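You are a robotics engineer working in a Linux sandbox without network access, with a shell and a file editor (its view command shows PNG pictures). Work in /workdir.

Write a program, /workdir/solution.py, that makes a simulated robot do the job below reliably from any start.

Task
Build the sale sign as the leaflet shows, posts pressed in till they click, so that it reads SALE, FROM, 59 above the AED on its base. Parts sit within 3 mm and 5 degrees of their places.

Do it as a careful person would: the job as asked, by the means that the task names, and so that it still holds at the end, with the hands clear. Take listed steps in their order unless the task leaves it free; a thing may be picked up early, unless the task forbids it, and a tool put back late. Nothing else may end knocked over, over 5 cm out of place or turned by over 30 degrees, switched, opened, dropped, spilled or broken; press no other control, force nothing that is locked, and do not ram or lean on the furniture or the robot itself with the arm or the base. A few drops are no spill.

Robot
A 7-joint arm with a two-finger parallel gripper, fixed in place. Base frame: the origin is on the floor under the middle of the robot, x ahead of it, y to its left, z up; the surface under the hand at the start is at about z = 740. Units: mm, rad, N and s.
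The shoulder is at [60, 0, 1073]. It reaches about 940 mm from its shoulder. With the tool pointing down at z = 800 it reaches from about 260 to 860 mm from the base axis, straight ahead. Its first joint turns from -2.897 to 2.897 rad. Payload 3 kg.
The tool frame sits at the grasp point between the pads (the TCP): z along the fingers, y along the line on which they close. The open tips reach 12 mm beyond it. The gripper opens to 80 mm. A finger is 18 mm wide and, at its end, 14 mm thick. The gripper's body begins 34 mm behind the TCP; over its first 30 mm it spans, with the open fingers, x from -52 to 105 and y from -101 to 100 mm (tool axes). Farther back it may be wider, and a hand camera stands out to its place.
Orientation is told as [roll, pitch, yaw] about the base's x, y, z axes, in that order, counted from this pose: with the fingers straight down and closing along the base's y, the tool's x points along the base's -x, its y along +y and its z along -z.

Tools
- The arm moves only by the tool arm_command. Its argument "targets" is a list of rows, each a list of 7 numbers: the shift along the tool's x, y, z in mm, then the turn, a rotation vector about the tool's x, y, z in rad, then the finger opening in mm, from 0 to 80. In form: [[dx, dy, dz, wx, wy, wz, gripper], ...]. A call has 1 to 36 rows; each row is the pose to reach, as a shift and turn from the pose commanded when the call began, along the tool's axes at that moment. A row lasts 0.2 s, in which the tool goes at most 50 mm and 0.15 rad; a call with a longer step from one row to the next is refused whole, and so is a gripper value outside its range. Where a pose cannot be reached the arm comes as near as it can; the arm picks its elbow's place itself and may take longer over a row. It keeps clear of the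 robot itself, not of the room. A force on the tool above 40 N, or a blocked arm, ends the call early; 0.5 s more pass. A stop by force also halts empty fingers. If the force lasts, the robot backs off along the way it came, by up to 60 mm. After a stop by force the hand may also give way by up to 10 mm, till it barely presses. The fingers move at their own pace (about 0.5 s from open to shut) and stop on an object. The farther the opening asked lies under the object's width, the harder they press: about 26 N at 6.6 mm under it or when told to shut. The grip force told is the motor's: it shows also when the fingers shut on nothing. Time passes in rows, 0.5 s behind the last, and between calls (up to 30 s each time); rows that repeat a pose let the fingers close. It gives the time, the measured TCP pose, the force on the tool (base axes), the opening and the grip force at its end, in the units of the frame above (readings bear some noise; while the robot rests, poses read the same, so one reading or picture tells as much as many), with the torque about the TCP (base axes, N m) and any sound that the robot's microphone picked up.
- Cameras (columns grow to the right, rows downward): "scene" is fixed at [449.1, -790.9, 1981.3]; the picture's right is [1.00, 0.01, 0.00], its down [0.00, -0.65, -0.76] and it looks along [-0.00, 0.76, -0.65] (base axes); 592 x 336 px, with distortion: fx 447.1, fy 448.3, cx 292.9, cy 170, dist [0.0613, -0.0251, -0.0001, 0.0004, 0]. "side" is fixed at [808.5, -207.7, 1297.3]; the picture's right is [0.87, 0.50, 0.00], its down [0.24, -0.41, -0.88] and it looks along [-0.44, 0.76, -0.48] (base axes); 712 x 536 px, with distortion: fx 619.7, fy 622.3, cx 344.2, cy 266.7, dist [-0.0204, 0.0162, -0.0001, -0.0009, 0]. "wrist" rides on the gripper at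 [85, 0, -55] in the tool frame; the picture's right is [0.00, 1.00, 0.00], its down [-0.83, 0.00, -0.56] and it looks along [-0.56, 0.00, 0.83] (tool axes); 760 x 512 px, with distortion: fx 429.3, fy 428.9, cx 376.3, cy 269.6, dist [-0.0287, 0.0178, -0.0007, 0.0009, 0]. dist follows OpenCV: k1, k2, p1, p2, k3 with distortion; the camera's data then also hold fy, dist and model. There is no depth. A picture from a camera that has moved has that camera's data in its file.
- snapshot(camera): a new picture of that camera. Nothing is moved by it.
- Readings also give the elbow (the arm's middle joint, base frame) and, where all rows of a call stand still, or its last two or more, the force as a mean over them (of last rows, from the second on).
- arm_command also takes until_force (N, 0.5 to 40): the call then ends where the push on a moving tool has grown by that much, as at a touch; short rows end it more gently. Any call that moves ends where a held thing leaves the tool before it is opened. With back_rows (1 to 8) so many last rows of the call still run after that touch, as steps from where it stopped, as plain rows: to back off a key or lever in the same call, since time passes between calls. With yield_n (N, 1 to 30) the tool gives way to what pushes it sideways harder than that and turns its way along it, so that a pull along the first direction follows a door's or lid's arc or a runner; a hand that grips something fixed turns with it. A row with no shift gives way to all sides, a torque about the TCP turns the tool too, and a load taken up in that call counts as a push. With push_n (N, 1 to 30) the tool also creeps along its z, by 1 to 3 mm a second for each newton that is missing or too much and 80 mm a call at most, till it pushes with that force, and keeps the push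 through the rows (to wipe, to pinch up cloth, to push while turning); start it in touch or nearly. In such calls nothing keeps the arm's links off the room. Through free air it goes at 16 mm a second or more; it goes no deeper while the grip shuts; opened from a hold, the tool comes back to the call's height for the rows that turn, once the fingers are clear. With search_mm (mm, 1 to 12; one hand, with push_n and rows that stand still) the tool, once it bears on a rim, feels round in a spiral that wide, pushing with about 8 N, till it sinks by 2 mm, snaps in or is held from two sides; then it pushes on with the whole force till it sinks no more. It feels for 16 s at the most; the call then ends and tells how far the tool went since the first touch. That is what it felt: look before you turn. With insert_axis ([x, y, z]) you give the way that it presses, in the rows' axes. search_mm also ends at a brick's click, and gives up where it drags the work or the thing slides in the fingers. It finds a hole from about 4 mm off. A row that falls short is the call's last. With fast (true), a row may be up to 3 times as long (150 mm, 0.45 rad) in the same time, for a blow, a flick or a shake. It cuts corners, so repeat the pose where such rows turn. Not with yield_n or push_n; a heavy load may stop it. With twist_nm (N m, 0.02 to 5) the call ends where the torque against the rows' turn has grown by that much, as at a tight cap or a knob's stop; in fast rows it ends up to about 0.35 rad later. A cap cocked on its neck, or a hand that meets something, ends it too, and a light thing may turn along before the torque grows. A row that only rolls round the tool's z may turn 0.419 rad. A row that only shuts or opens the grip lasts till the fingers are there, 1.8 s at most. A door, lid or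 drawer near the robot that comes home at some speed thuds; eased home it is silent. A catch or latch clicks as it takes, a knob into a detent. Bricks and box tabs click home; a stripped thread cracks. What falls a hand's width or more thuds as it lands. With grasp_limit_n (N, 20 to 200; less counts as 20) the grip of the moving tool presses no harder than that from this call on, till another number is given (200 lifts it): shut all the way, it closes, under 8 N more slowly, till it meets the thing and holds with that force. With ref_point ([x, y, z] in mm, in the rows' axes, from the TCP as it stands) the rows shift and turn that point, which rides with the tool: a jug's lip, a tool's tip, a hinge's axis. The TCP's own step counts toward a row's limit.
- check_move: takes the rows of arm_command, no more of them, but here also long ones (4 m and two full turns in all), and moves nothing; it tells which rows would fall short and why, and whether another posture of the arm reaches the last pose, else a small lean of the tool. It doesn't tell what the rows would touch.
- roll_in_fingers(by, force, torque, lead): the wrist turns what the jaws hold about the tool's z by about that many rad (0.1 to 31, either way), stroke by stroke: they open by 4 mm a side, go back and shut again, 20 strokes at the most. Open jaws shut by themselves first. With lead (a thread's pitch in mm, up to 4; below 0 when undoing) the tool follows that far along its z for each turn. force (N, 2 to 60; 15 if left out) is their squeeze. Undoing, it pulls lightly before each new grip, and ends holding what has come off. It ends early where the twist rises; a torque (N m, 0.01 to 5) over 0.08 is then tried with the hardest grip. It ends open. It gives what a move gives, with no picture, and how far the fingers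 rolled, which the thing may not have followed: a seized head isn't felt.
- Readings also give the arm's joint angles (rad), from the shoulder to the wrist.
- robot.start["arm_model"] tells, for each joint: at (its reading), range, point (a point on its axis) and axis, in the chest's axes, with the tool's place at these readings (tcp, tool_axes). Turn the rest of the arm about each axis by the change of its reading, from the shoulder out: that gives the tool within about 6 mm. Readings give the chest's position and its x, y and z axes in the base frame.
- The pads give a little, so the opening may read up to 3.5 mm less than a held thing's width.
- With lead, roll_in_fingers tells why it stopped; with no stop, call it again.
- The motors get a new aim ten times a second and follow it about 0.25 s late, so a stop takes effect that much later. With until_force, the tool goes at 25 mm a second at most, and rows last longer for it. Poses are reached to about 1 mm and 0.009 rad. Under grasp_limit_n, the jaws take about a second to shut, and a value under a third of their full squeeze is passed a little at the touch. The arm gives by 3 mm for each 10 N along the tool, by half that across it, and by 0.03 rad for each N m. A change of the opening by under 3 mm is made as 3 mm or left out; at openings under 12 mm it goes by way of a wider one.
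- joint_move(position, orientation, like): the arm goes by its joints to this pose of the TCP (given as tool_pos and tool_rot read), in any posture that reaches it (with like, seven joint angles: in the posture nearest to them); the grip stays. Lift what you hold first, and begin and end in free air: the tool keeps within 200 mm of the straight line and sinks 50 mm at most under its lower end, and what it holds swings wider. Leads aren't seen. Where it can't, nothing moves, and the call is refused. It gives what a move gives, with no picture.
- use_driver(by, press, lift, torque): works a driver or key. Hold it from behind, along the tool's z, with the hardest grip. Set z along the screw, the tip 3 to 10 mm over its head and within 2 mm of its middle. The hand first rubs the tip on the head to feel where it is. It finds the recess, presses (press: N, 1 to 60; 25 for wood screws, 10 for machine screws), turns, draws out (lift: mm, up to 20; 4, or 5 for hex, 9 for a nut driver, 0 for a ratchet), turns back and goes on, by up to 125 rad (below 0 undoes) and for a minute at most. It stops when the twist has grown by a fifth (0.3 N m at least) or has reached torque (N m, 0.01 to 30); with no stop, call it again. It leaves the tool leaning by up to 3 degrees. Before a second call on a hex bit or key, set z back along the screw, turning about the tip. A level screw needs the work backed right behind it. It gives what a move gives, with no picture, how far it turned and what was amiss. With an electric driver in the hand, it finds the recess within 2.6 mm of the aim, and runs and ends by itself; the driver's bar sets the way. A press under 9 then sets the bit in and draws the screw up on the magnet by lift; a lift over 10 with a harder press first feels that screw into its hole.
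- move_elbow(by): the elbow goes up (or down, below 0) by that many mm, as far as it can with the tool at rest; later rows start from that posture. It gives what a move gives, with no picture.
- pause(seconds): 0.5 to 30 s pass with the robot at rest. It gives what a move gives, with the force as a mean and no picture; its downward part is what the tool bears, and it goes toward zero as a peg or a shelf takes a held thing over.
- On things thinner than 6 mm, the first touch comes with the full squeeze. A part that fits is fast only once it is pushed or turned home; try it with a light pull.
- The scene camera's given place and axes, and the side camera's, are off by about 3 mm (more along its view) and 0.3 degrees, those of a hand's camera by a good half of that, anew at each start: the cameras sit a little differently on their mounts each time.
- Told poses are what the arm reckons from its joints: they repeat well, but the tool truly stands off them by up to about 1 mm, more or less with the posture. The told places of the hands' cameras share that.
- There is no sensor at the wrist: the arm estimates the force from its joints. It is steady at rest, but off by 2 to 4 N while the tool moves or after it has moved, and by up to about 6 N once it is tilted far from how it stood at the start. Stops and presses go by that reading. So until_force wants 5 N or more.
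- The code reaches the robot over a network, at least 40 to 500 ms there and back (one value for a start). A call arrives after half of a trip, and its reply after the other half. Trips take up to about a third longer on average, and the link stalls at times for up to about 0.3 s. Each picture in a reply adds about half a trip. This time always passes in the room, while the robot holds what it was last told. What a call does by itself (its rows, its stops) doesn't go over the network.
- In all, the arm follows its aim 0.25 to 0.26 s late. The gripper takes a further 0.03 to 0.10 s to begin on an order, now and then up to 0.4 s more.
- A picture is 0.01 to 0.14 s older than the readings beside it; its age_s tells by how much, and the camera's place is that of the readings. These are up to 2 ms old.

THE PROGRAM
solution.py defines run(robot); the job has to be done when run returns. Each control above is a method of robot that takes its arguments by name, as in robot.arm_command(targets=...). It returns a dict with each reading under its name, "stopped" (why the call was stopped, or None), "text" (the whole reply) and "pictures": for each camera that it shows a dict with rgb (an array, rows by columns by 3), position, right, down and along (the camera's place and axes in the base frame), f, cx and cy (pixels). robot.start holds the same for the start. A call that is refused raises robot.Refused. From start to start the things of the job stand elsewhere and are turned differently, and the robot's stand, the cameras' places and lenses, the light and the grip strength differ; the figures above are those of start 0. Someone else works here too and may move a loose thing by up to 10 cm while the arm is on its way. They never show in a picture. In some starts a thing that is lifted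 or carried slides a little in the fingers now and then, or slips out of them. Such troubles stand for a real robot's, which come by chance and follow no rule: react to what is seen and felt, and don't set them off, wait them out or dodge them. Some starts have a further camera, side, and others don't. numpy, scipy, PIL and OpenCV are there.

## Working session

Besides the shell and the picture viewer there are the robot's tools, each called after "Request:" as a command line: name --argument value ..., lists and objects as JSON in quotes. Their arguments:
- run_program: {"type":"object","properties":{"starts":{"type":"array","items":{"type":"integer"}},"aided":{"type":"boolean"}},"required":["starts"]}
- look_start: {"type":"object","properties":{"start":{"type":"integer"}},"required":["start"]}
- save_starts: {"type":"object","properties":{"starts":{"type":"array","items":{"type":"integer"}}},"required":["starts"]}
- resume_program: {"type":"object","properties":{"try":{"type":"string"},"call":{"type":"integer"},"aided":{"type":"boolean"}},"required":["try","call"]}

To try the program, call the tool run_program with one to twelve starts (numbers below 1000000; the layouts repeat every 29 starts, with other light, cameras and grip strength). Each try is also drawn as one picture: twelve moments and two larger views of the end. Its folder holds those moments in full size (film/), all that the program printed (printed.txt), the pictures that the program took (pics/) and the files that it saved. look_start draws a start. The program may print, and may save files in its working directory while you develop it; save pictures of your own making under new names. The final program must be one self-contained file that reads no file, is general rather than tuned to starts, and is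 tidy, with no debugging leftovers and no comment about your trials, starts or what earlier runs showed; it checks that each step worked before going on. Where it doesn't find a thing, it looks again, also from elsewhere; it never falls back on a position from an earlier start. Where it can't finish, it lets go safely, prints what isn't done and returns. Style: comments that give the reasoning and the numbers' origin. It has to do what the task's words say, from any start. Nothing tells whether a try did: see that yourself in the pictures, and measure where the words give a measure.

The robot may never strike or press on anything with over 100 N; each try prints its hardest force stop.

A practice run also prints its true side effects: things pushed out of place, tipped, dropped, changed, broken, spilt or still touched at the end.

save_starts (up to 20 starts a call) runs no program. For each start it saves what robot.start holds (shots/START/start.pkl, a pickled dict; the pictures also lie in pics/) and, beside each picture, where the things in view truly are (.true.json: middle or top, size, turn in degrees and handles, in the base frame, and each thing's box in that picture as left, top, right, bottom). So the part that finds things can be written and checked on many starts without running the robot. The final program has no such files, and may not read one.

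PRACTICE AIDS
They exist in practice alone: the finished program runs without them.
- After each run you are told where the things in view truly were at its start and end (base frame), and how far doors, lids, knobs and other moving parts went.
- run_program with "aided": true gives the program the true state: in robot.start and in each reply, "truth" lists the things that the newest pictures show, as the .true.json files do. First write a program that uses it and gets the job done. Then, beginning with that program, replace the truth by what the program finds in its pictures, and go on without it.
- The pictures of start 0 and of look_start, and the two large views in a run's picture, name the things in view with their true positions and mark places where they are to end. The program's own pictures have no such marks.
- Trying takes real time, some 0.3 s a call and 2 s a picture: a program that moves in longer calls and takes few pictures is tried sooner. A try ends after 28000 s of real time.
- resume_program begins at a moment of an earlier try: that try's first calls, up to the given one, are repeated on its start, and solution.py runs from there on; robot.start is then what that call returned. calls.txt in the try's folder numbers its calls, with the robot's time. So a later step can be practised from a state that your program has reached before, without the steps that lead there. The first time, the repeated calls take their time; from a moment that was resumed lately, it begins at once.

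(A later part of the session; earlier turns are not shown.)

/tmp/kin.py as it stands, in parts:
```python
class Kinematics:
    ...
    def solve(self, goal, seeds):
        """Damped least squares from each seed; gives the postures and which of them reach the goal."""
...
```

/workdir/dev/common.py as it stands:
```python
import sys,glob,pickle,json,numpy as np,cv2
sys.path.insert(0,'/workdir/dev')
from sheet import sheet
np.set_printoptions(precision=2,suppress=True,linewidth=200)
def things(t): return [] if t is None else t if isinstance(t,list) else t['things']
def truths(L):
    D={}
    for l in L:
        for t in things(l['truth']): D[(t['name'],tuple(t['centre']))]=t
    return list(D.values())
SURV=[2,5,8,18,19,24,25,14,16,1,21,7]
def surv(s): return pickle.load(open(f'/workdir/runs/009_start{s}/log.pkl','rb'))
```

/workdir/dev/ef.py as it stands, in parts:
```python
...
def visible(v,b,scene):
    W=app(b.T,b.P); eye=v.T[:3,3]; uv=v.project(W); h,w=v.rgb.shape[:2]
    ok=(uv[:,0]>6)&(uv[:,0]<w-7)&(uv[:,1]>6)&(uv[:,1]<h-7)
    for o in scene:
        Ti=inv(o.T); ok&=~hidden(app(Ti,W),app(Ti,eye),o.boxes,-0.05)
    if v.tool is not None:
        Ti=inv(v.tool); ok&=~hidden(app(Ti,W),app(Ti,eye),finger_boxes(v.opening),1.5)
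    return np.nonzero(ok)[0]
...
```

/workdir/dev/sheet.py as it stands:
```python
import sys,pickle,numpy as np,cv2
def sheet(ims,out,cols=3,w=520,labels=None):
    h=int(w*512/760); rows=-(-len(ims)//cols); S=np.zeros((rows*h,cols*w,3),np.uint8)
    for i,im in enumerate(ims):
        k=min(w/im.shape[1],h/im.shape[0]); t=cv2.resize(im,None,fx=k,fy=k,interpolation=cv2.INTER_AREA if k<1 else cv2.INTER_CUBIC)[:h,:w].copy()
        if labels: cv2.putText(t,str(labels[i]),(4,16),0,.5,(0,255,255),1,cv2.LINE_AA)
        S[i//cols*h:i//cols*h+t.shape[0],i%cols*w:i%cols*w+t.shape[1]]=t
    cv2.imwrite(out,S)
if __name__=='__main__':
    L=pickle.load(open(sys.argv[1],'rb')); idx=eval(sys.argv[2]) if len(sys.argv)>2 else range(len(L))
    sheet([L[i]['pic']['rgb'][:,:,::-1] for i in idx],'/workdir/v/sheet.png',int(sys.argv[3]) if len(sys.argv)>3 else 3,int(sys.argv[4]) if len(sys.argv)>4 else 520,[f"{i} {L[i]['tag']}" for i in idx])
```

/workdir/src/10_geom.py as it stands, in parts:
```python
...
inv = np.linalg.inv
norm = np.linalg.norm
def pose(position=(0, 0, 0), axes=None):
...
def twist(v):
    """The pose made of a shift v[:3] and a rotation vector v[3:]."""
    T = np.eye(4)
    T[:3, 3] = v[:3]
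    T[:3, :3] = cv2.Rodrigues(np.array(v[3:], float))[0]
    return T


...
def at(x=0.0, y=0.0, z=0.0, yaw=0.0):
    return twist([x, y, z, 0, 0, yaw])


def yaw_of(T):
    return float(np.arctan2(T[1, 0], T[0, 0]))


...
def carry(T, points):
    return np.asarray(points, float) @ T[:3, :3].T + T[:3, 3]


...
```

View /workdir/v/sheet.png

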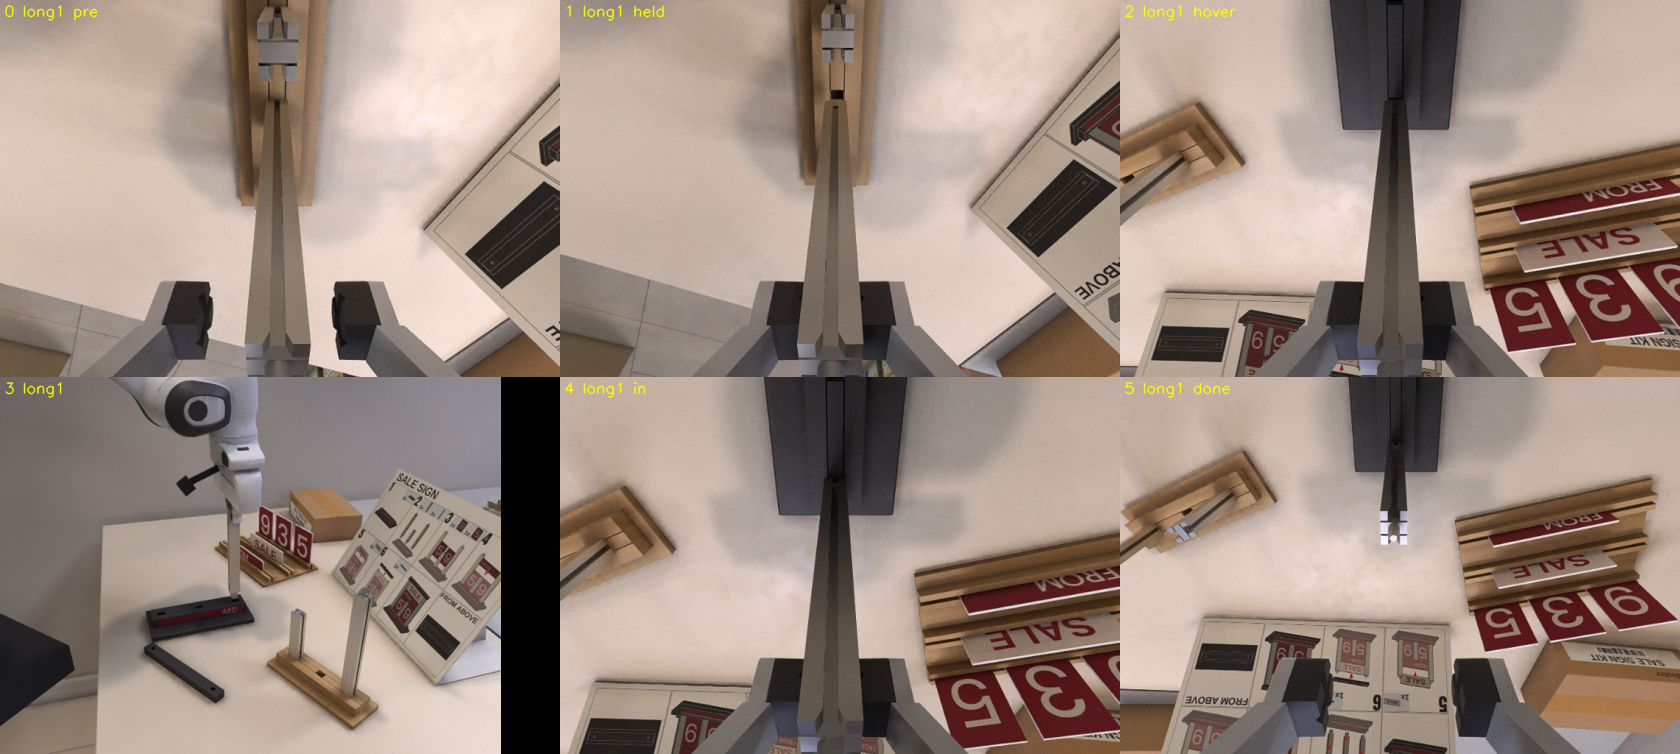

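```bash
cd /workdir; cat > src/20_parts.py <<'E'
# ----------------------------------------------------------------------------
# The kit. Sizes (mm) are measured on the parts; where they lie is found anew.
# ----------------------------------------------------------------------------

TABLE = 740.0


def box(x, y, z):
    """Bounds (2 x 3) from three pairs; a single number is a half width."""
    return np.array([(-s, s) if np.isscalar(s) else sorted(s) for s in (x, y, z)], float).T


def grid(*axes):
    return np.stack(np.meshgrid(*axes, indexing="ij"), -1).reshape(-1, len(axes)).astype(float)


def skin(boxes, step):
    """Points all over the faces of the boxes."""
    points = []
    for low, high in boxes:
        p = grid(*[np.linspace(a, b, int(np.ceil((b - a) / step)) + 1) for a, b in zip(low, high)])
        points.append(p[((p == low) | (p == high)).any(1)])
    return np.vstack(points)


class Shape:
    """A union of boxes: `boxes` give the edges that a camera sees, `hull` the room it takes."""

    def __init__(self, boxes, hull=None, step=4.0):
        self.boxes = np.array(boxes)
        self.hull = self.boxes if hull is None else np.array(hull)
        self.skin = skin(self.hull, 8)
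        self.low, self.high = self.hull[:, 0].min(0), self.hull[:, 1].max(0)
        unit, rows = np.eye(3), []
        for b, k, i, j in itertools.product(self.boxes, range(3), (0, 1), (0, 1)):
            u, v, length = (k + 1) % 3, (k + 2) % 3, b[1, k] - b[0, k]
            count = max(4, int(length / step))       # short edges tell as much as long ones
            inset = min(length * 0.35, step / 2)
            p = np.zeros((count, 3))
            p[:, k], p[:, u], p[:, v] = np.linspace(b[0, k] + inset, b[1, k] - inset, count), b[i, u], b[j, v]
            # Where boxes meet flush there is no edge to see.
            out_u, out_v = 0.1 * (2 * i - 1) * unit[u], 0.1 * (2 * j - 1) * unit[v]
            one, other, both = (self.holds(p + d) for d in (out_u - out_v, out_v - out_u, out_u + out_v))
            p = p[~(one | other | both) | ((one != other) & both)]
            rows.append(np.c_[p, np.tile(unit[k], (len(p), 1))])
        self.edge, self.along = np.hsplit(np.vstack(rows), 2)

    def holds(self, points):
        p = points[:, None]
        return ((p > self.boxes[:, 0]) & (p < self.boxes[:, 1])).all(-1).any(1)


def socket_block(half_x, half_y, z, sockets):
    """A block along x with a 16 x 12 socket at each of these places."""
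    ends = [-half_x] + [x + side for x in sockets for side in (-8, 8)] + [half_x]
    return ([box(half_x, (side * 6, side * half_y), z) for side in (-1, 1)]
            + [box(ends[i:i + 2], 6, z) for i in range(0, len(ends), 2)])


def post_shape(height, pin):
    """An H section with a groove to either side, counted from the shoulder over its tenon."""
    tenon = box(7.5, 5.5, (-TENON, 0))
    return Shape([box(11, (2, 8), (0, height)), box(11, (-8, -2), (0, height)), box(5, 2, (0, height)), tenon],
                 [box(11, 8, (0, height)), tenon, box(3.5, 3.5, (0, height + pin))], step=3)


TENON, PIN = 18.0, 13.0
LONG, SHORT = 192.0, 98.0               # the posts from shoulder to top
BASE_TOP, HOLDER_TOP, RACK_FLOOR, RAIL_TOP = 34.0, 29.0, 8.0, 22.0
POST_X = 82.0                           # the outer sockets of the base, and the bar's holes
HOLDER_X = 60.0
SLOTS = (-62.5, -2.5, 62.5)             # the rack's slots, from its front to its back

# The things on the table have their origin on it, under their middle, and face their own -y.
BASE = Shape([box(110, 50, (0, 12.5))] + socket_block(100, 20, (12.5, BASE_TOP), (-POST_X, 0, POST_X)),
             [box(110, 50, (0, 12.5)), box(100, 20, (0, BASE_TOP))])
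HOLDER = Shape([box(100, 35, (0, 8)), box(90, 19, (8, HOLDER_TOP))])
RACK = Shape([box(125, 87.5, (0, RACK_FLOOR))]
             + [box(123, (y + side * 2.5, y + side * 10.5), (RACK_FLOOR, RAIL_TOP)) for y in SLOTS for side in (-1, 1)],
             [box(125, 87.5, (0, RACK_FLOOR))] + [box(123, (y - 10.5, y + 10.5), (0, RAIL_TOP)) for y in SLOTS], step=6)
BAR = Shape([box(98, 11, (0, 16))], step=3)
LONG_POST, SHORT_POST = post_shape(LONG, PIN), post_shape(SHORT, 0)
# Cards stand on their origin, printed on the -y face.
NUMBER, FROM, SALE = (Shape([box(w / 2, 1.5, (0, h))], step=3) for w, h in ((70, 100), (152, 40), (152, 50)))
LEAFLET_SIZE, LEAFLET_LEAN = (420.0, 297.0), 0.47     # an A3 board that leans back


class Thing:
    """A shape at a pose T: in the base frame, or in the tool frame while it is held."""

    def __init__(self, name, shape, T, on=None):
        self.name, self.shape, self.T = name, shape, T
        self.on = on        # the thing that it stands in and moves with
        self.held = False


E
cat > src/30_vision.py <<'E'
# ----------------------------------------------------------------------------
# Seeing
# ----------------------------------------------------------------------------

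# The wrist camera as told: it aims at the point 70 mm beyond the TCP.
CAMERA = pose((85, 0, -54.6), np.array([[0, 1, 0], [-0.827, 0, -0.562], [-0.562, 0, 0.827]]).T)


def finger_boxes(opening):
    """The fingers in the tool frame: pads, and the wider knuckles behind them."""
    return np.array([box(half, (side * (opening / 2 + inner), side * (opening / 2 + outer)), z)
                     for side in (-1, 1) for half, inner, outer, z in ((9, 0, 15, (-9, 12)), (12, 5, 27, (-36, -9)))])


def hidden(points, eye, boxes, grow):
    """Which points have one of the boxes between them and the eye."""
    way = eye - points
    way = np.where(abs(way) < 1e-9, 1e-9, way)[:, None]
    t0, t1 = (boxes[:, 0] - grow - points[:, None]) / way, (boxes[:, 1] + grow - points[:, None]) / way
    enter, leave = np.minimum(t0, t1).max(-1), np.maximum(t0, t1).min(-1)
    return ((enter < leave) & (leave > 0.002) & (enter < 1)).any(1)


class View:
    """One picture of the wrist camera. `mount` leads from its told pose to its true one."""

    def __init__(self, picture, opening, mount):
        self.lens, self.opening, self.mount = picture, opening, mount
        self.told = pose(picture["position"], np.array([picture["right"], picture["down"], picture["along"]]).T)
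        self.hand = self.told @ inv(CAMERA)
        self.image = cv2.GaussianBlur(picture["rgb"].astype(np.float32), (0, 0), 0.7)
        self.size = np.array(self.image.shape[1::-1])

    def place(self, thing, T=None):
        """The thing's pose in the camera's frame."""
        return inv((CAMERA if thing.held else self.told) @ self.mount) @ (thing.T if T is None else T)

    def pixels(self, points):
        """Camera frame to pixels, by OpenCV's lens model."""
        lens = self.lens
        k1, k2, p1, p2, k3 = lens["dist"]
        depth = np.maximum(points[..., 2], 1)
        x, y = np.clip(points[..., 0] / depth, -1.5, 1.5), np.clip(points[..., 1] / depth, -1.5, 1.5)
        r = x * x + y * y
        gain = 1 + r * (k1 + r * (k2 + r * k3))
        return np.stack([lens["cx"] + lens["f"] * (x * gain + 2 * p1 * x * y + p2 * (r + 2 * x * x)),
                         lens["cy"] + lens["fy"] * (y * gain + p1 * (r + 2 * y * y) + 2 * p2 * x * y)], -1)

    def project(self, points):
        return self.pixels(carry(inv(self.told @ self.mount), points))

    def rays(self, pixels):
        """The camera's place and the directions of these pixels, in the base frame."""
        lens, camera = self.lens, self.told @ self.mount
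        matrix = np.array([[lens["f"], 0, lens["cx"]], [0, lens["fy"], lens["cy"]], [0, 0, 1]])
        flat = cv2.undistortPoints(np.array(pixels, float)[:, None], matrix, np.array(lens["dist"], float))[:, 0]
        way = np.c_[flat, np.ones(len(flat))] @ camera[:3, :3].T
        return camera[:3, 3], way / norm(way, axis=1, keepdims=True)

    def read(self, image, pixels):
        """The image at an array of pixels (rows x columns x 2)."""
        return cv2.remap(image, pixels.astype(np.float32), None, cv2.INTER_LINEAR, borderMode=cv2.BORDER_REPLICATE)

    def shows(self, points, things):
        """Which points (camera frame) lie in the picture, with no finger and no thing before them."""
        pixels = self.pixels(points)
        seen = ((pixels > 5) & (pixels < self.size - 6)).all(1)
        blocks = [(CAMERA @ self.mount, finger_boxes(self.opening), 1.5)]
        blocks += [(inv(self.place(thing)), thing.shape.boxes, -0.05) for thing in things]
        for T, boxes, grow in blocks:
            seen[seen] = ~hidden(carry(T, points[seen]), T[:3, 3], boxes, grow)
        return seen

    @functools.cached_property
    def slopes(self):
        """Products of the slopes along x and y (xx, xy, yy), summed over the colours."""
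        dx, dy = (cv2.Sobel(self.image, -1, *d, scale=1 / 8) for d in ((1, 0), (0, 1)))
        return np.dstack([(dx * dx).sum(-1), (dx * dy).sum(-1), (dy * dy).sum(-1)])

    @functools.cached_property
    def colours(self):
        """Masks (0 or 1) by colour. All is taken relative to the table, so light and cast drop out."""
        pixels = grid(np.arange(0, self.size[0], 6), np.arange(0, self.size[1] * 0.72, 6))
        eye, way = self.rays(pixels)
        radius = norm((eye + way * (TABLE - eye[2]) / np.minimum(way[:, 2:], -0.01))[:, :2], axis=1)
        logs = np.log(cv2.GaussianBlur(self.image, (0, 0), 0.8) + 4)
        column, row = pixels[(radius > 350) & (radius < 1100)].astype(int).T
        sample = logs[row, column] if len(row) > 200 else logs[::6, ::6].reshape(-1, 3)
        logs -= np.median(sample[sample.sum(1) >= np.median(sample.sum(1))], 0)
        light, warm, yellow = logs.mean(-1), logs[..., 0] - logs[..., 1], logs[..., 1] - logs[..., 2]
        # Typical (light, warm, yellow): black plastic (-0.9, -0.04, -0.14), wood (-0.85, 0.2, 0.3),
        # red print (-1.5, 1.0, 0), metal (-0.45, 0.04, 0.08), shadows down to (-0.4, 0, 0).
        masks = {"black": (light < -0.5) & (warm + yellow < 0.0),
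                 "wood": (warm + yellow > 0.27) & (yellow > 0.12),
                 "red": (warm > 0.45) & (yellow < 0.15),
                 "table": (light > -0.25) & (abs(warm) < 0.06) & (abs(yellow) < 0.07)}
        return {name: mask.astype(np.float32) for name, mask in masks.items()}


def colour_share(views, thing, points, colour, things):
    """The share of the visible ones among these points of a thing that have the colour, and their count."""
    values = [np.zeros(0)]
    for view in views:
        p = carry(view.place(thing), points)
        p = p[view.shows(p, things)]
        if len(p):
            values.append(view.read(view.colours[colour], view.pixels(p)[None])[0])
    values = np.concatenate(values)
    return values.sum() / max(len(values), 1), len(values)


def outline(view, thing, things):
    """The thing's edge points that the view shows: their numbers, pixels and directions in the picture."""
    T, shape = view.place(thing), thing.shape
    index = np.nonzero(view.shows(carry(T, shape.edge), things))[0]
    pixels = view.pixels(carry(T, shape.edge[index]))
    way = view.pixels(carry(T, shape.edge[index] + shape.along[index])) - pixels
    return index, pixels, way / (norm(way, axis=1, keepdims=True) + 1e-9)


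def nearest_edges(view, pixels, way, reach):
    """Looks across each predicted edge point for the true edge: where it is, the normal, and a weight."""
    normal = way[:, ::-1] * (-1, 1)
    steps = np.arange(-reach - 1, reach + 1.01, 0.5)
    across = pixels[:, None] + normal[:, None] * steps[:, None]
    profile = sum(view.read(view.image, across + k * way[:, None]) for k in (-1.5, -0.5, 0.5, 1.5)) / 4
    slope = norm(profile[:, 2:] - profile[:, :-2], axis=-1)
    steps, middle = steps[2:-2], slope[:, 1:-1]
    merit = ((middle >= slope[:, :-2]) & (middle > slope[:, 2:])) * np.sqrt(middle) * np.exp(-(steps / reach) ** 2)
    best, rows = merit.argmax(1), np.arange(len(pixels))
    before, peak, after = (slope[rows, best + k] for k in range(3))
    offset = steps[best] + np.clip(0.25 * (before - after) / np.minimum(before - 2 * peak + after, -1e-6), -0.5, 0.5)
    weight = np.clip((peak - 2.5) / 12, 0, 1) * (merit.max(1) > 0)      # grain alone gives slopes up to 2.5
    return pixels + normal * offset[:, None], normal, weight


def fit_edges(views, thing, spread, things, reaches=(4, 3, 2, 2), mount_spread=(0,) * 6):
    """Moves the thing (and, on request, the camera's mount) till its edges lie on the picture's.

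    The spreads say how far each of the six freedoms may be expected to be off. Gives the share of
    its visible edge points that then meet an edge, and how many are visible.
    """
    start, mount = thing.T, views[0].mount
    spread = np.r_[spread, mount_spread]
    free = np.nonzero(spread)[0]

    def settle(x):
        change = np.zeros(12)
        change[free] = x * spread[free]
        thing.T = start @ twist(change[:6])
        for view in views:
            view.mount = mount @ twist(change[6:])

    def misses(x, matches):
        settle(x)
        return np.concatenate([((view.pixels(carry(view.place(thing), points)) - found) * normal).sum(1)
                               for view, points, found, normal, _ in matches])

    x = np.zeros(len(free))
    for reach in reaches:
        settle(x)
        outlines = [(view, *outline(view, thing, things)) for view in views]
        matches = [(view, thing.shape.edge[index], *nearest_edges(view, pixels, way, reach))
                   for view, index, pixels, way in outlines if len(index)]
        if not matches:
            return 0.0, 0
        strength = np.concatenate([match[-1] for match in matches])
        miss = misses(x, matches)
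        J = np.stack([(misses(x + step * 1e-3, matches) - miss) * 1e3 for step in np.eye(len(x))], 1)
        step = np.zeros(len(x))
        for _ in range(8):          # least squares that lets go of far-off points
            weight = strength / (1 + ((miss + J @ step) / (0.25 * reach)) ** 2)
            step = np.linalg.solve(J.T @ (J * weight[:, None]) + np.eye(len(x)), -J.T @ (weight * miss) - x)
        x += step
    miss = misses(x, matches)
    return float((np.minimum(strength * 4, 1) * (abs(miss) < 1)).mean()), len(miss)


def search_edges(views, thing, changes, things, cost=0.0, blur=1.0):
    """Tries the thing at each of these changes of its pose and leaves it where its edges show best."""
    changes = np.array(changes, float)
    poses = np.tile(np.eye(4), (len(changes), 1, 1))
    poses[:, :3, :3], poses[:, :3, 3] = Rotation.from_rotvec(changes[:, 3:]).as_matrix(), changes[:, :3]
    poses = thing.T @ poses
    total, count = np.zeros(len(poses)), 0
    for view in views:
        index, _, way = outline(view, thing, things)
        keep = slice(None, None, len(index) // 400 + 1)
        index, (wx, wy) = index[keep], way[keep].T
        if len(index):
            T = view.place(thing, poses)
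            pixels = view.pixels(thing.shape.edge[index] @ T[:, :3, :3].transpose(0, 2, 1) + T[:, None, :3, 3])
            xx, xy, yy = view.read(cv2.GaussianBlur(view.slopes, (0, 0), blur), pixels).transpose(2, 0, 1)
            across, along = xx * wy * wy - 2 * xy * wx * wy + yy * wx * wx, xx * wx * wx + 2 * xy * wx * wy + yy * wy * wy
            slope = np.sqrt(np.maximum(across - along, 0))
            total += (slope / (slope + 6)).sum(1)
            count += len(index)
    thing.T = poses[np.argmax(total / max(count, 1) - cost)]


def flat_changes(reach, step, turn, turn_step):
    """Shifts and turns on the table, up to this reach and turn."""
    shifts, turns = np.arange(-reach, reach + 1e-6, step), np.arange(-turn, turn + 1e-6, turn_step)
    return grid(shifts, shifts, [0], [0], [0], turns)


MAP_CELL = 4.0
MAP_X, MAP_Y = np.arange(-250, 1100, MAP_CELL), np.arange(-750, 1100, MAP_CELL)


def colour_map(views, colours, height, things):
    """A plan of the table at this height: +1 where the views show the colours, -1 where not, 0 unseen."""
    points = grid(MAP_X, MAP_Y, [TABLE + height])
    total, count = np.zeros(len(points)), np.zeros(len(points))
    for view in views:
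        p = carry(inv(view.told @ view.mount), points)
        seen = view.shows(p, things)
        pixels = view.pixels(p).reshape(len(MAP_X), len(MAP_Y), 2)
        total += seen * (2 * view.read(sum(view.colours[c] for c in colours), pixels).ravel() - 1)
        count += seen
    return (total / np.maximum(count, 1)).reshape(len(MAP_X), len(MAP_Y)).astype(np.float32)


def find_patches(plan, half_x, half_y, allowed, count=3):
    """The poses at which a rectangle is best filled with the plan's colour and ringed by others."""
    radius = int((np.hypot(half_x, half_y) + 24) / MAP_CELL)
    cells = grid(*[np.arange(-radius, radius + 1) * MAP_CELL] * 2, [0])
    best, best_yaw = np.full(plan.shape, -1.0), np.zeros(plan.shape)
    for yaw in np.arange(0, np.pi, np.pi / 60):
        beyond = (abs(carry(at(yaw=-yaw), cells)[:, :2]) - (half_x, half_y)).max(1).reshape(2 * radius + 1, -1)
        inside, ring = beyond < 0, (beyond > 3) & (beyond < 20)
        score = cv2.filter2D(plan, -1, (inside / inside.sum() - ring / ring.sum()) / 2, borderType=cv2.BORDER_CONSTANT)
        best_yaw[score > best] = yaw
        best = np.maximum(best, score)
    x, y = np.meshgrid(MAP_X, MAP_Y, indexing="ij")
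    best[~allowed(x, y)] = -1
    found = []
    while len(found) < count and best.max() > 0.4:
        cell = np.unravel_index(best.argmax(), best.shape)
        found.append((float(best[cell]), at(x[cell], y[cell], TABLE, best_yaw[cell])))
        best[np.hypot(x - x[cell], y - y[cell]) < 60] = -1
    return found


def find_leaflet(views):
    """The leaflet, as an obstacle: its print is matched between views, and a leaning board laid through it."""
    sift = cv2.SIFT_create(1500)
    marks = []
    for view in views:
        keys, traits = sift.detectAndCompute(cv2.cvtColor(view.lens["rgb"], cv2.COLOR_RGB2GRAY), None)
        if len(keys) > 1:
            marks.append((*view.rays([key.pt for key in keys]), traits))
    points = [np.zeros((0, 3))]
    for (eye_a, ways_a, traits_a), (eye_b, ways_b, traits_b) in itertools.combinations(marks, 2):
        pairs = [(m.queryIdx, m.trainIdx) for m, second in cv2.BFMatcher().knnMatch(traits_a, traits_b, 2)
                 if m.distance < 0.85 * second.distance]
        if pairs and norm(eye_a - eye_b) > 60:
            a, b = ways_a[[i for i, _ in pairs]], ways_b[[j for _, j in pairs]]
            normal = np.cross(a, b)
            size = norm(normal, axis=1) + 1e-9
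            depth = (np.cross(eye_b - eye_a, b) * normal).sum(1) / size ** 2
            meet = abs(normal @ (eye_b - eye_a)) / size < 4         # the two rays pass within 4 mm
            points.append((eye_a + a * depth[:, None])[meet & (depth > 200)])
    points = np.vstack(points)
    points = points[(points[:, 2] > TABLE + 15) & (points[:, 2] < TABLE + 275)]
    best = (0, None, None, None)
    for yaw in np.arange(-np.pi, np.pi, 0.02):
        p = carry(at(z=-TABLE, yaw=-yaw), points)
        foot = p[:, 1] - p[:, 2] * np.tan(LEAFLET_LEAN)      # where the board's lower edge would be
        votes = abs(foot[:, None] - foot[::4]) < 8
        if votes.size and votes.sum(0).max() > best[0]:
            on_board = votes[:, votes.sum(0).argmax()]
            best = (on_board.sum(), yaw, np.median(foot[on_board]), p[on_board])
    count, yaw, foot, p = best
    if count < 30 or np.ptp(p[:, 2]) < 120:
        return None
    p = p[abs(p[:, 0] - np.median(p[:, 0])) < LEAFLET_SIZE[0] * 0.8]
    left, right = np.percentile(p[:, 0], (2, 98))
    # It is somewhere between the two places at which it would still cover all that was matched.
    span = (min(left, right - LEAFLET_SIZE[0] + 20), max(right, left + LEAFLET_SIZE[0] - 20))
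    return Thing("leaflet", Shape([box(span, (-4, 60), (0, LEAFLET_SIZE[1] + 5))], step=50),
                 at(z=TABLE, yaw=yaw) @ twist([0, foot, 0, -LEAFLET_LEAN, 0, 0]))


E
cat > src/00_head.py <<'E'
import functools
import itertools

import cv2
import numpy as np
from scipy.spatial.transform import Rotation

E
cat > dev/load.py <<'E'
from common import *
import time
for f in sorted(glob.glob('/workdir/src/*.py')): exec(compile(open(f).read(),f,'exec'))
def true_pose(T,name,k=0):
    t=[t for t in T if t['name']==name][k]; return at(*t['centre'][:2],TABLE,np.radians(t['yaw']))
def true_fixtures(T):
    return dict(base=true_pose(T,'sign base'),bar=true_pose(T,'black top bar'),holder=true_pose(T,'short post')@at(60),rack=true_pose(T,'red word strip')@at(-10,62.5))
def err(A,B,sym=False):
    d=inv(A)@B; y=np.degrees(yaw_of(d))
    if sym: y=(y+90)%180-90
    return np.r_[d[:2,3],y].round(1)
def draw(view,items,things,scale=1):
    im=cv2.resize(view.lens['rgb'][:,:,::-1],None,fx=scale,fy=scale,interpolation=cv2.INTER_CUBIC)
    for t in items:
        i,p,w=outline(view,t,things)
        if len(i)==0: continue
        f,n,wt=nearest_edges(view,p,w,2); e=abs(((f-p)*n).sum(1))
        for a,b,c in zip(p,wt,e): cv2.circle(im,tuple(((a+.5)*scale-.5).round().astype(int).tolist()),1,(255,0,0) if b<.1 else (0,255,0) if c<1 else (0,0,255),-1)
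    return im
E
cat > dev/t_surv.py <<'E'
from load import *
ims=[]
for s in SURV+[0,13]:
    L=surv(s) if s in SURV else pickle.load(open(f'/workdir/runs/008_start{s}/log.pkl','rb'))
    F=true_fixtures(truths(L)); t0=time.time()
    V=[View(l['pic'],80,np.eye(4)) for l in L if l['cam']=='wrist']
    ok=lambda x,y:(np.hypot(x,y)>300)&(np.hypot(x,y)<1050)
    out=[]
    for n,sh,col,h in[('base',BASE,['black'],12),('bar',BAR,['black'],12),('holder',HOLDER,['wood'],10),('rack',RACK,['wood'],10)]:
        c=find_patches(colour_map(V,col,h,[]),*sh.high[:2],ok)
        out.append(f"{n} {[round(k[0],2) for k in c]} {err(F[n],c[0][1],True) if c else None}")
    t1=time.time(); lf=find_leaflet(V)
    print(s,*out,'%.1f %.1f'%(t1-t0,time.time()-t1), lf and (lf.shape.boxes[0,:,0], lf.T[:3,3]))
    if lf: ims.append(draw(V[{18:4,25:3}.get(s,2)],[Thing('l',Shape(lf.shape.boxes,step=8),lf.T)],[]))
sheet(ims,'/workdir/v/sheet.png',4,380)
E
python dev/t_surv.py
```

```text
2 base [0.9, 0.52, 0.51] [0. 0. 1.] bar [0.9, 0.68, 0.61] [3.1 0.8 0. ] holder [0.88, 0.54, 0.52] [ 2.4 -7.5 -1. ] rack [0.74, 0.42, 0.4] [ 3.1 -8.2 -1. ] 2.6 0.5 (array([-213.65,  262.96]), array([746.21, 666.72, 740.  ]))
5 base [0.94, 0.54, 0.54] [-3.9  3.3  0. ] bar [0.98, 0.96, 0.85] [-3.1 -5.9 -1. ] holder [0.82, 0.52, 0.52] [3.2 0.5 0. ] rack [0.78, 0.46, 0.44] [4.  2.4 0. ] 2.6 0.5 (array([-71.16, 359.31]), array([675.98, 654.43, 740.  ]))
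8 base [0.95, 0.56, 0.55] [ 2.9 -4.1  0. ] bar [0.96, 0.73, 0.62] [0.7 5.8 1. ] holder [0.7, 0.55, 0.51] [ 0.  -7.1  1. ] rack [0.75, 0.44, 0.42] [-0.6 -2.1  1. ] 2.6 0.4 (array([-339.32,   75.78]), array([734.46, 580.92, 740.  ]))
18 base [0.86, 0.52, 0.51] [ 0.2 -5.  -2. ] bar [0.97, 0.73, 0.63] [ 2.8 -0.  -1. ] holder [0.71, 0.57, 0.43] [ 1.5 -9.3  2. ] rack [0.73, 0.44] [  4.7 -10.2  -3. ] 2.6 0.4 (array([-226.2 ,  199.27]), array([ 928.76, -198.73,  740.  ]))
19 base [0.82, 0.49, 0.48] [ 0.  -4.2  0. ] bar [0.96, 0.83, 0.78] [ 1.8  0.8 -1. ] holder [0.7, 0.56, 0.5] [  2.  -12.7   1. ] rack [0.76, 0.45, 0.44] [ -0.2 -10.5  -2. ] 2.6 0.4 (array([-71.05, 362.36]), array([611.4 , 753.61, 740.  ]))
24 base [0.92, 0.54, 0.54] [-1.4 -0.3 -1. ] bar [0.96, 0.92, 0.81] [-0.  -2.8 -1. ] holder [0.7, 0.57, 0.52] [-3.5 -5.2  0. ] rack [0.77, 0.46, 0.42] [ 0.6 -3.8  0. ] 2.7 0.5 (array([-117.82,  308.71]), array([608.5 , 638.19, 740.  ]))
25 base [0.82, 0.53, 0.46] [ 0.2 -1.  -1. ] bar [0.93, 0.62, 0.62] [-0.1 -1.  -1. ] holder [0.6, 0.53, 0.49] [ -2.3 -12.    3. ] rack [0.74, 0.43, 0.4] [ 0.2 -2.5 -1. ] 2.7 0.7 (array([-375.84,   41.1 ]), array([810.87,  -8.75, 740.  ]))
14 base [0.96, 0.58, 0.48] [ 2.8 -0.4  1. ] bar [0.93, 0.88, 0.76] [-2.6  1.5 -2. ] holder [0.76, 0.54, 0.51] [-3.1 -9.7  0. ] rack [0.78, 0.46, 0.43] [ 1.6 -4.2  1. ] 2.6 0.5 (array([-83.34, 358.3 ]), array([640.17, 698.87, 740.  ]))
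16 base [0.9, 0.55, 0.52] [-4.2  1.4  0. ] bar [0.91, 0.6, 0.58] [-3.2  0.1  1. ] holder [0.76, 0.56, 0.47] [ -6.7 -12.6  -2. ] rack [0.76, 0.45, 0.42] [ 4.7 -9.8  0. ] 2.7 0.5 (array([-68.93, 361.22]), array([529.94, 739.81, 740.  ]))
1 base [0.93, 0.56, 0.51] [0.7 5.  1. ] bar [0.95, 0.89, 0.7] [-1.7  3.2  1. ] holder [0.74, 0.58, 0.45] [ -0.1 -11.8   1. ] rack [0.69, 0.43] [ -3.4 -13.3   1. ] 2.8 0.6 (array([-169.09,  252.72]), array([663.61, 592.92, 740.  ]))
21 base [0.93, 0.55, 0.55] [ 2.3 -4.5  0. ] bar [0.97, 0.94, 0.82] [ 3.1 -0.8  1. ] holder [0.7, 0.55, 0.5] [-5.9 -7.2  0. ] rack [0.74, 0.43, 0.4] [-2.4 -8.   0. ] 2.7 0.6 (array([-139.84,  286.37]), array([677.26, 605.12, 740.  ]))
7 base [0.91, 0.55, 0.53] [-1.2 -3.4 -2. ] bar [0.95, 0.63, 0.61] [-2.1 -0.9  1. ] holder [0.69, 0.55, 0.45] [-9.  -7.2  0. ] rack [0.67, 0.43] [-2.  -6.2 -1. ] 2.6 0.5 (array([ 69.99, 495.55]), array([580.16, 659.36, 740.  ]))
0 base [0.9, 0.52, 0.51] [ 0.7 -0.7  0. ] bar [0.88, 0.62, 0.61] [-5.1  0.  -1. ] holder [0.68, 0.58, 0.45] [-5.4 -6.7 -1. ] rack [0.7, 0.41] [ -1.1 -11.8   1. ] 3.0 0.6 (array([-249.32,  272.8 ]), array([636.43, 641.29, 740.  ]))
13 base [0.9, 0.54, 0.54] [ 3.  -0.9  1. ] bar [0.64, 0.53, 0.49] [ 11.  343.7   7. ] holder [0.68, 0.51, 0.49] [ 3.  -6.3  0. ] rack [0.75, 0.44, 0.41] [ 3.9 -2.9 -1. ] 2.9 0.5 (array([-177.51,  335.39]), array([617.11, 730.29, 740.  ]))
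```

View /workdir/v/sheet.png

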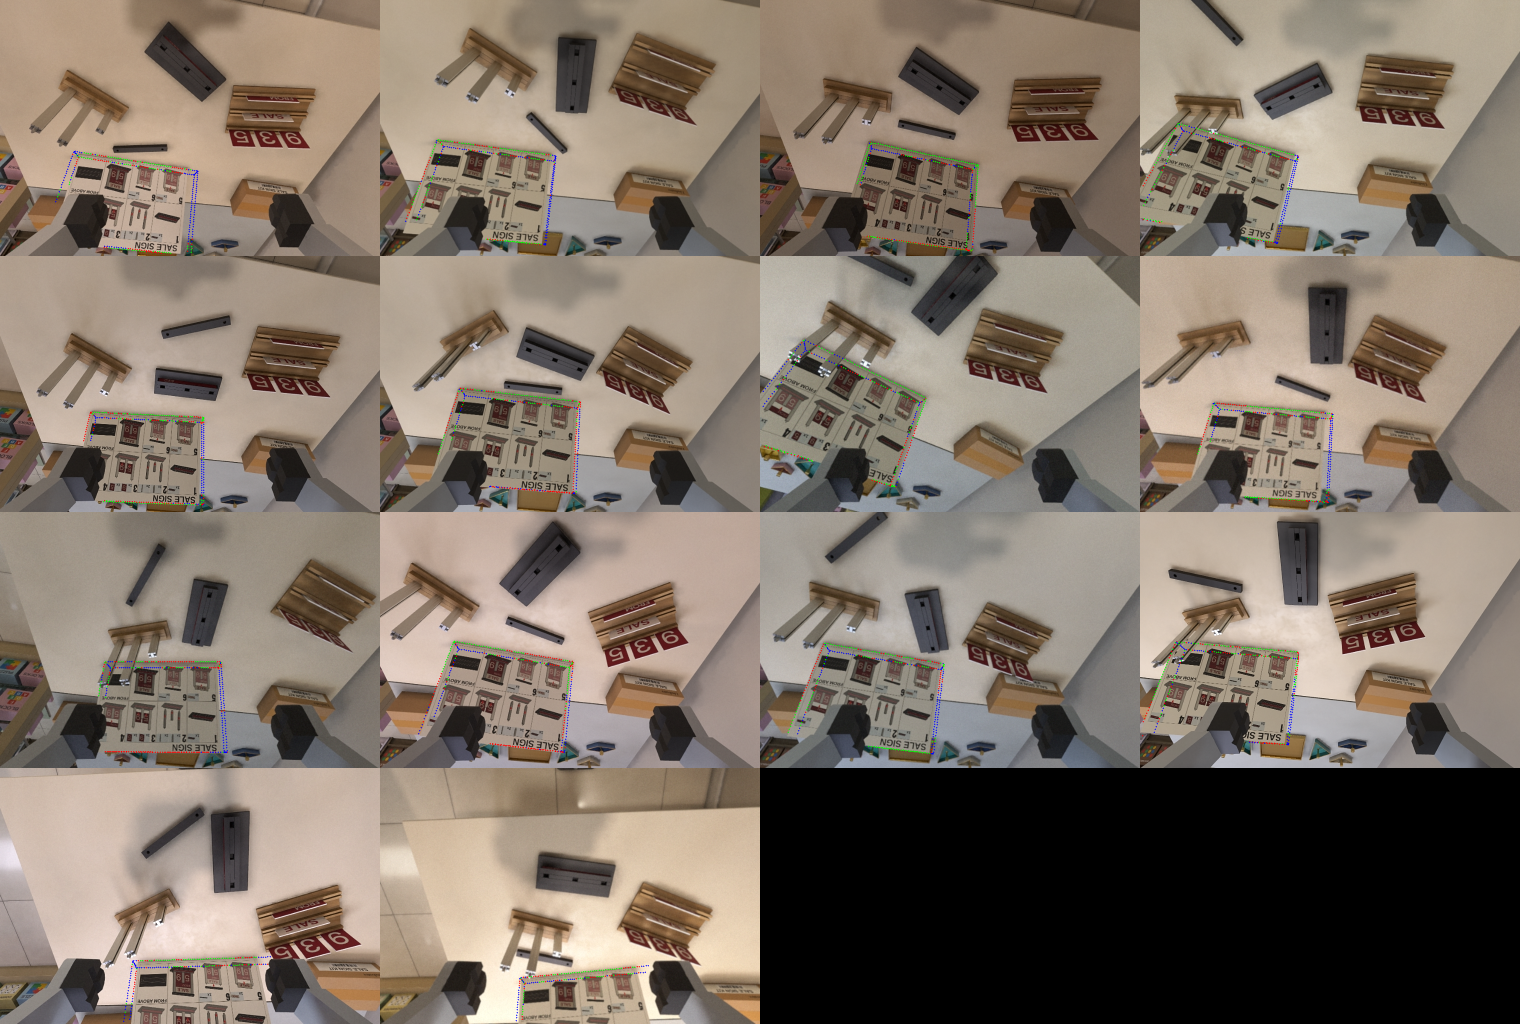

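```bash
cd /workdir; python - <<'E'
s=open('src/20_parts.py').read()
i=s.index('class Thing:')
s=s[:i]+'''class Thing:
    """A shape at a pose T: in the base frame, or in the tool frame while it is held."""

    def __init__(self, name, shape, local, on=None):
        self.name, self.shape = name, shape
        self.on, self.local = on, local     # the thing that it stands in and moves with, and its pose there
        self.held = False

    @property
    def T(self):
        return self.local if self.on is None else self.on.T @ self.local

    @T.setter
    def T(self, T):
        self.local = T if self.on is None else inv(self.on.T) @ T


'''
open('src/20_parts.py','w').write(s)
E
cat > src/40_scene.py <<'E'
# ----------------------------------------------------------------------------
# What is where
# ----------------------------------------------------------------------------

ON_TABLE = (5, 5, 0, 0, 0, 0.05)        # spreads for a thing that stands flat


def on_table_top(x, y):
    """Farther in is the robot's own stand; farther out, nothing could be fetched."""
    return (np.hypot(x, y) > 300) & (np.hypot(x, y) < 1080)


class Scene:
    """The things of the job, as last seen."""

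    def __init__(self):
        self.base = Thing("base", BASE, None)
        self.holder = Thing("post holder", HOLDER, None)
        self.rack = Thing("card rack", RACK, None)
        self.bar = Thing("top bar", BAR, None)
        self.posts = [Thing(name, shape, at(x, 0, HOLDER_TOP), self.holder) for name, shape, x in (
            ("first long post", LONG_POST, 0), ("short post", SHORT_POST, -HOLDER_X), ("second long post", LONG_POST, HOLDER_X))]
        self.numbers = [Thing("number card", NUMBER, at(x, SLOTS[2], RACK_FLOOR), self.rack) for x in (-85, 0, 85)]
        self.strips = [Thing(name, shape, at(10, y, RACK_FLOOR), self.rack)
                       for name, shape, y in (("FROM", FROM, SLOTS[0]), ("SALE", SALE, SLOTS[1]))]
        self.leaflet = None

    def things(self, but=()):
        """All that has been found."""
        every = [self.base, self.holder, self.rack, self.bar, *self.posts, *self.numbers, *self.strips, self.leaflet]
        return [t for t in every if t and t not in but and (t.on or t).local is not None]

    def contents(self, thing):
        return [t for t in self.things() if t.on is thing]

    def refine(self, views, thing, reach, step):
        """Fits a thing that stands on the table; gives the share of its edges that were met."""
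        things = self.things()
        turn_step = step / thing.shape.high[0]
        search_edges(views, thing, flat_changes(reach, step, reach / step * turn_step / 2, turn_step), things, blur=0.6 + 0.3 * step)
        share, count = fit_edges(views, thing, ON_TABLE, things)
        return share if count > 30 else 0.0

    def locate(self, views, thing, allowed=on_table_top):
        """Looks for a thing by its colour and size, then by its edges. Tells whether it is found."""
        before, others = thing.local, self.things(but=[thing] + self.contents(thing))
        colour = "black" if thing in (self.base, self.bar) else "wood"
        best = (0.0, before)
        for score, T in find_patches(colour_map(views, [colour], 11, others), *thing.shape.high[:2], allowed):
            flips = []
            for flip in (0, np.pi) if thing in (self.holder, self.rack) else (0,):
                thing.T = T @ at(yaw=flip)
                share = self.refine(views, thing, 16, 2)
                standing = [fit_edges(views, t, (2, 2, 0, 0, 0, 0), self.things())[0] for t in self.copies(thing)]
                flips.append((share + np.mean(standing or [0]), share, thing.T))
            _, share, T = max(flips, key=lambda f: f[0])
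            if score * share > best[0]:
                best = (score * share, T)
        thing.local = best[1] if best[0] > 0.3 else before
        self.debug = best[0], [round(f[0], 2) for f in flips]
        return best[0] > 0.3

    def copies(self, thing):
        return [Thing(t.name, t.shape, t.T @ at()) for t in self.contents(thing)]
E
cat > dev/t_surv.py <<'E'
from load import *
ims=[]
for s in SURV+[0,13]:
    L=surv(s) if s in SURV else pickle.load(open(f'/workdir/runs/008_start{s}/log.pkl','rb'))
    F=true_fixtures(truths(L)); t0=time.time()
    V=[View(l['pic'],80,np.eye(4)) for l in L if l['cam']=='wrist']
    S=Scene(); S.leaflet=find_leaflet(V); out=[]
    for n in('base','rack','holder','bar'):
        t=getattr(S,n); ok=S.locate(V,t); out.append(f"{n} {S.debug[0]:.2f} {err(F[n],t.T,n in('base','bar')) if ok else None}")
    print(s,*out,'%.1f'%(time.time()-t0))
    ims.append(draw(V[{18:4,25:3}.get(s,2)],S.things(but=[S.leaflet]),S.things(),2)[100:750,200:1400])
sheet(ims[:4],'/workdir/v/sheet.png',2,800)
E
python dev/t_surv.py
```

```text
2 base 0.54 [ 1.7 -0.4  0.1] rack 0.51 [ 2.6 -1.7 -0.2] holder 0.53 [ 1.9 -2.3  0. ] bar 0.53 [-0.8  1.8  0.1] 10.2
5 base 0.53 [-2.1  4.2 -0.4] rack 0.52 [ 5.4  3.6 -0.5] holder 0.45 [ 2.4  4.2 -0.2] bar 0.78 [-0.8 -4.1 -0.4] 9.5
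8 base 0.76 [ 1.4 -4.5  0.4] rack 0.62 [1.9 4.5 0.1] holder 0.56 [ 1.3  3.7 -0.4] bar 0.94 [1.2 4.9 0.1] 9.5
18 base 0.60 [ 1.1 -2.7 -0.3] rack 0.48 [ 4.  -1.  -0.5] holder 0.62 [ 2.5 -2.1  0.1] bar 0.96 [ 2.8 -0.3  0.2] 10.0
19 base 0.62 [-1.6 -2.4  0.5] rack 0.60 [-0.3 -2.9  0.4] holder 0.60 [-1.1 -3.6  0. ] bar 0.91 [ 3.1  2.  -0. ] 11.4
24 base 0.67 [-0.2 -2.1 -0.4] rack 0.58 [-0.   1.9  0.2] holder 0.53 [ 2.8  0.7 -0.1] bar 0.91 [-1.  -2.4  0.4] 10.3
25 base 0.58 [-0.1  0.  -0. ] rack 0.55 [ 2.2 -0.1  0.2] holder 0.45 [ 1.3 -0.9 -0.3] bar 0.74 [-0.5 -0.2 -0.2] 10.1
14 base 0.64 [2.4 0.1 0.4] rack 0.61 [ 2.5 -0.9 -0.3] holder 0.53 [-1.3 -3.1 -0.6] bar 0.68 [-1.5  3.3 -0.5] 10.0
16 base 0.44 [-3.7 -0.5 -0.4] rack 0.48 [ 3.3 -4.2 -0.4] holder 0.44 [-3.1 -5.3 -0.7] bar 0.35 [-4.5 -2.1 -0.1] 10.0
1 base 0.54 [2.2 3.4 0.6] rack 0.51 [-1.4 -4.6  0.3] holder 0.60 [ 2.  -3.9 -0.1] bar 0.88 [-1.6  4.   0.3] 9.8
21 base 0.67 [ 1.7 -3.  -0.2] rack 0.54 [-0.6 -4.9  0.8] holder 0.55 [-2.  -1.7  0.7] bar 0.83 [ 3.1 -0.3  0.6] 8.9
7 base 0.63 [ 2.5 -1.9 -0.3] rack 0.55 [-1.9 -2.6  0.1] holder 0.58 [-3.7 -1.7 -0.3] bar 0.91 [-2.3 -3.3  0.2] 10.4
0 base 0.68 [-1.6 -1.5  0.1] rack 0.58 [ 1.4 -2.4 -0.1] holder 0.48 [-1.1 -2.6  0.3] bar 0.66 [-0.5 -1.8 -0.6] 10.8
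13 base 0.54 [2.8 0.  0.2] rack 0.43 [ 3.3  1.2 -0.8] holder 0.41 [ 1.7  0.2 -0.4] bar 0.35 [-2.4 -0.4 -0.3] 11.5
```

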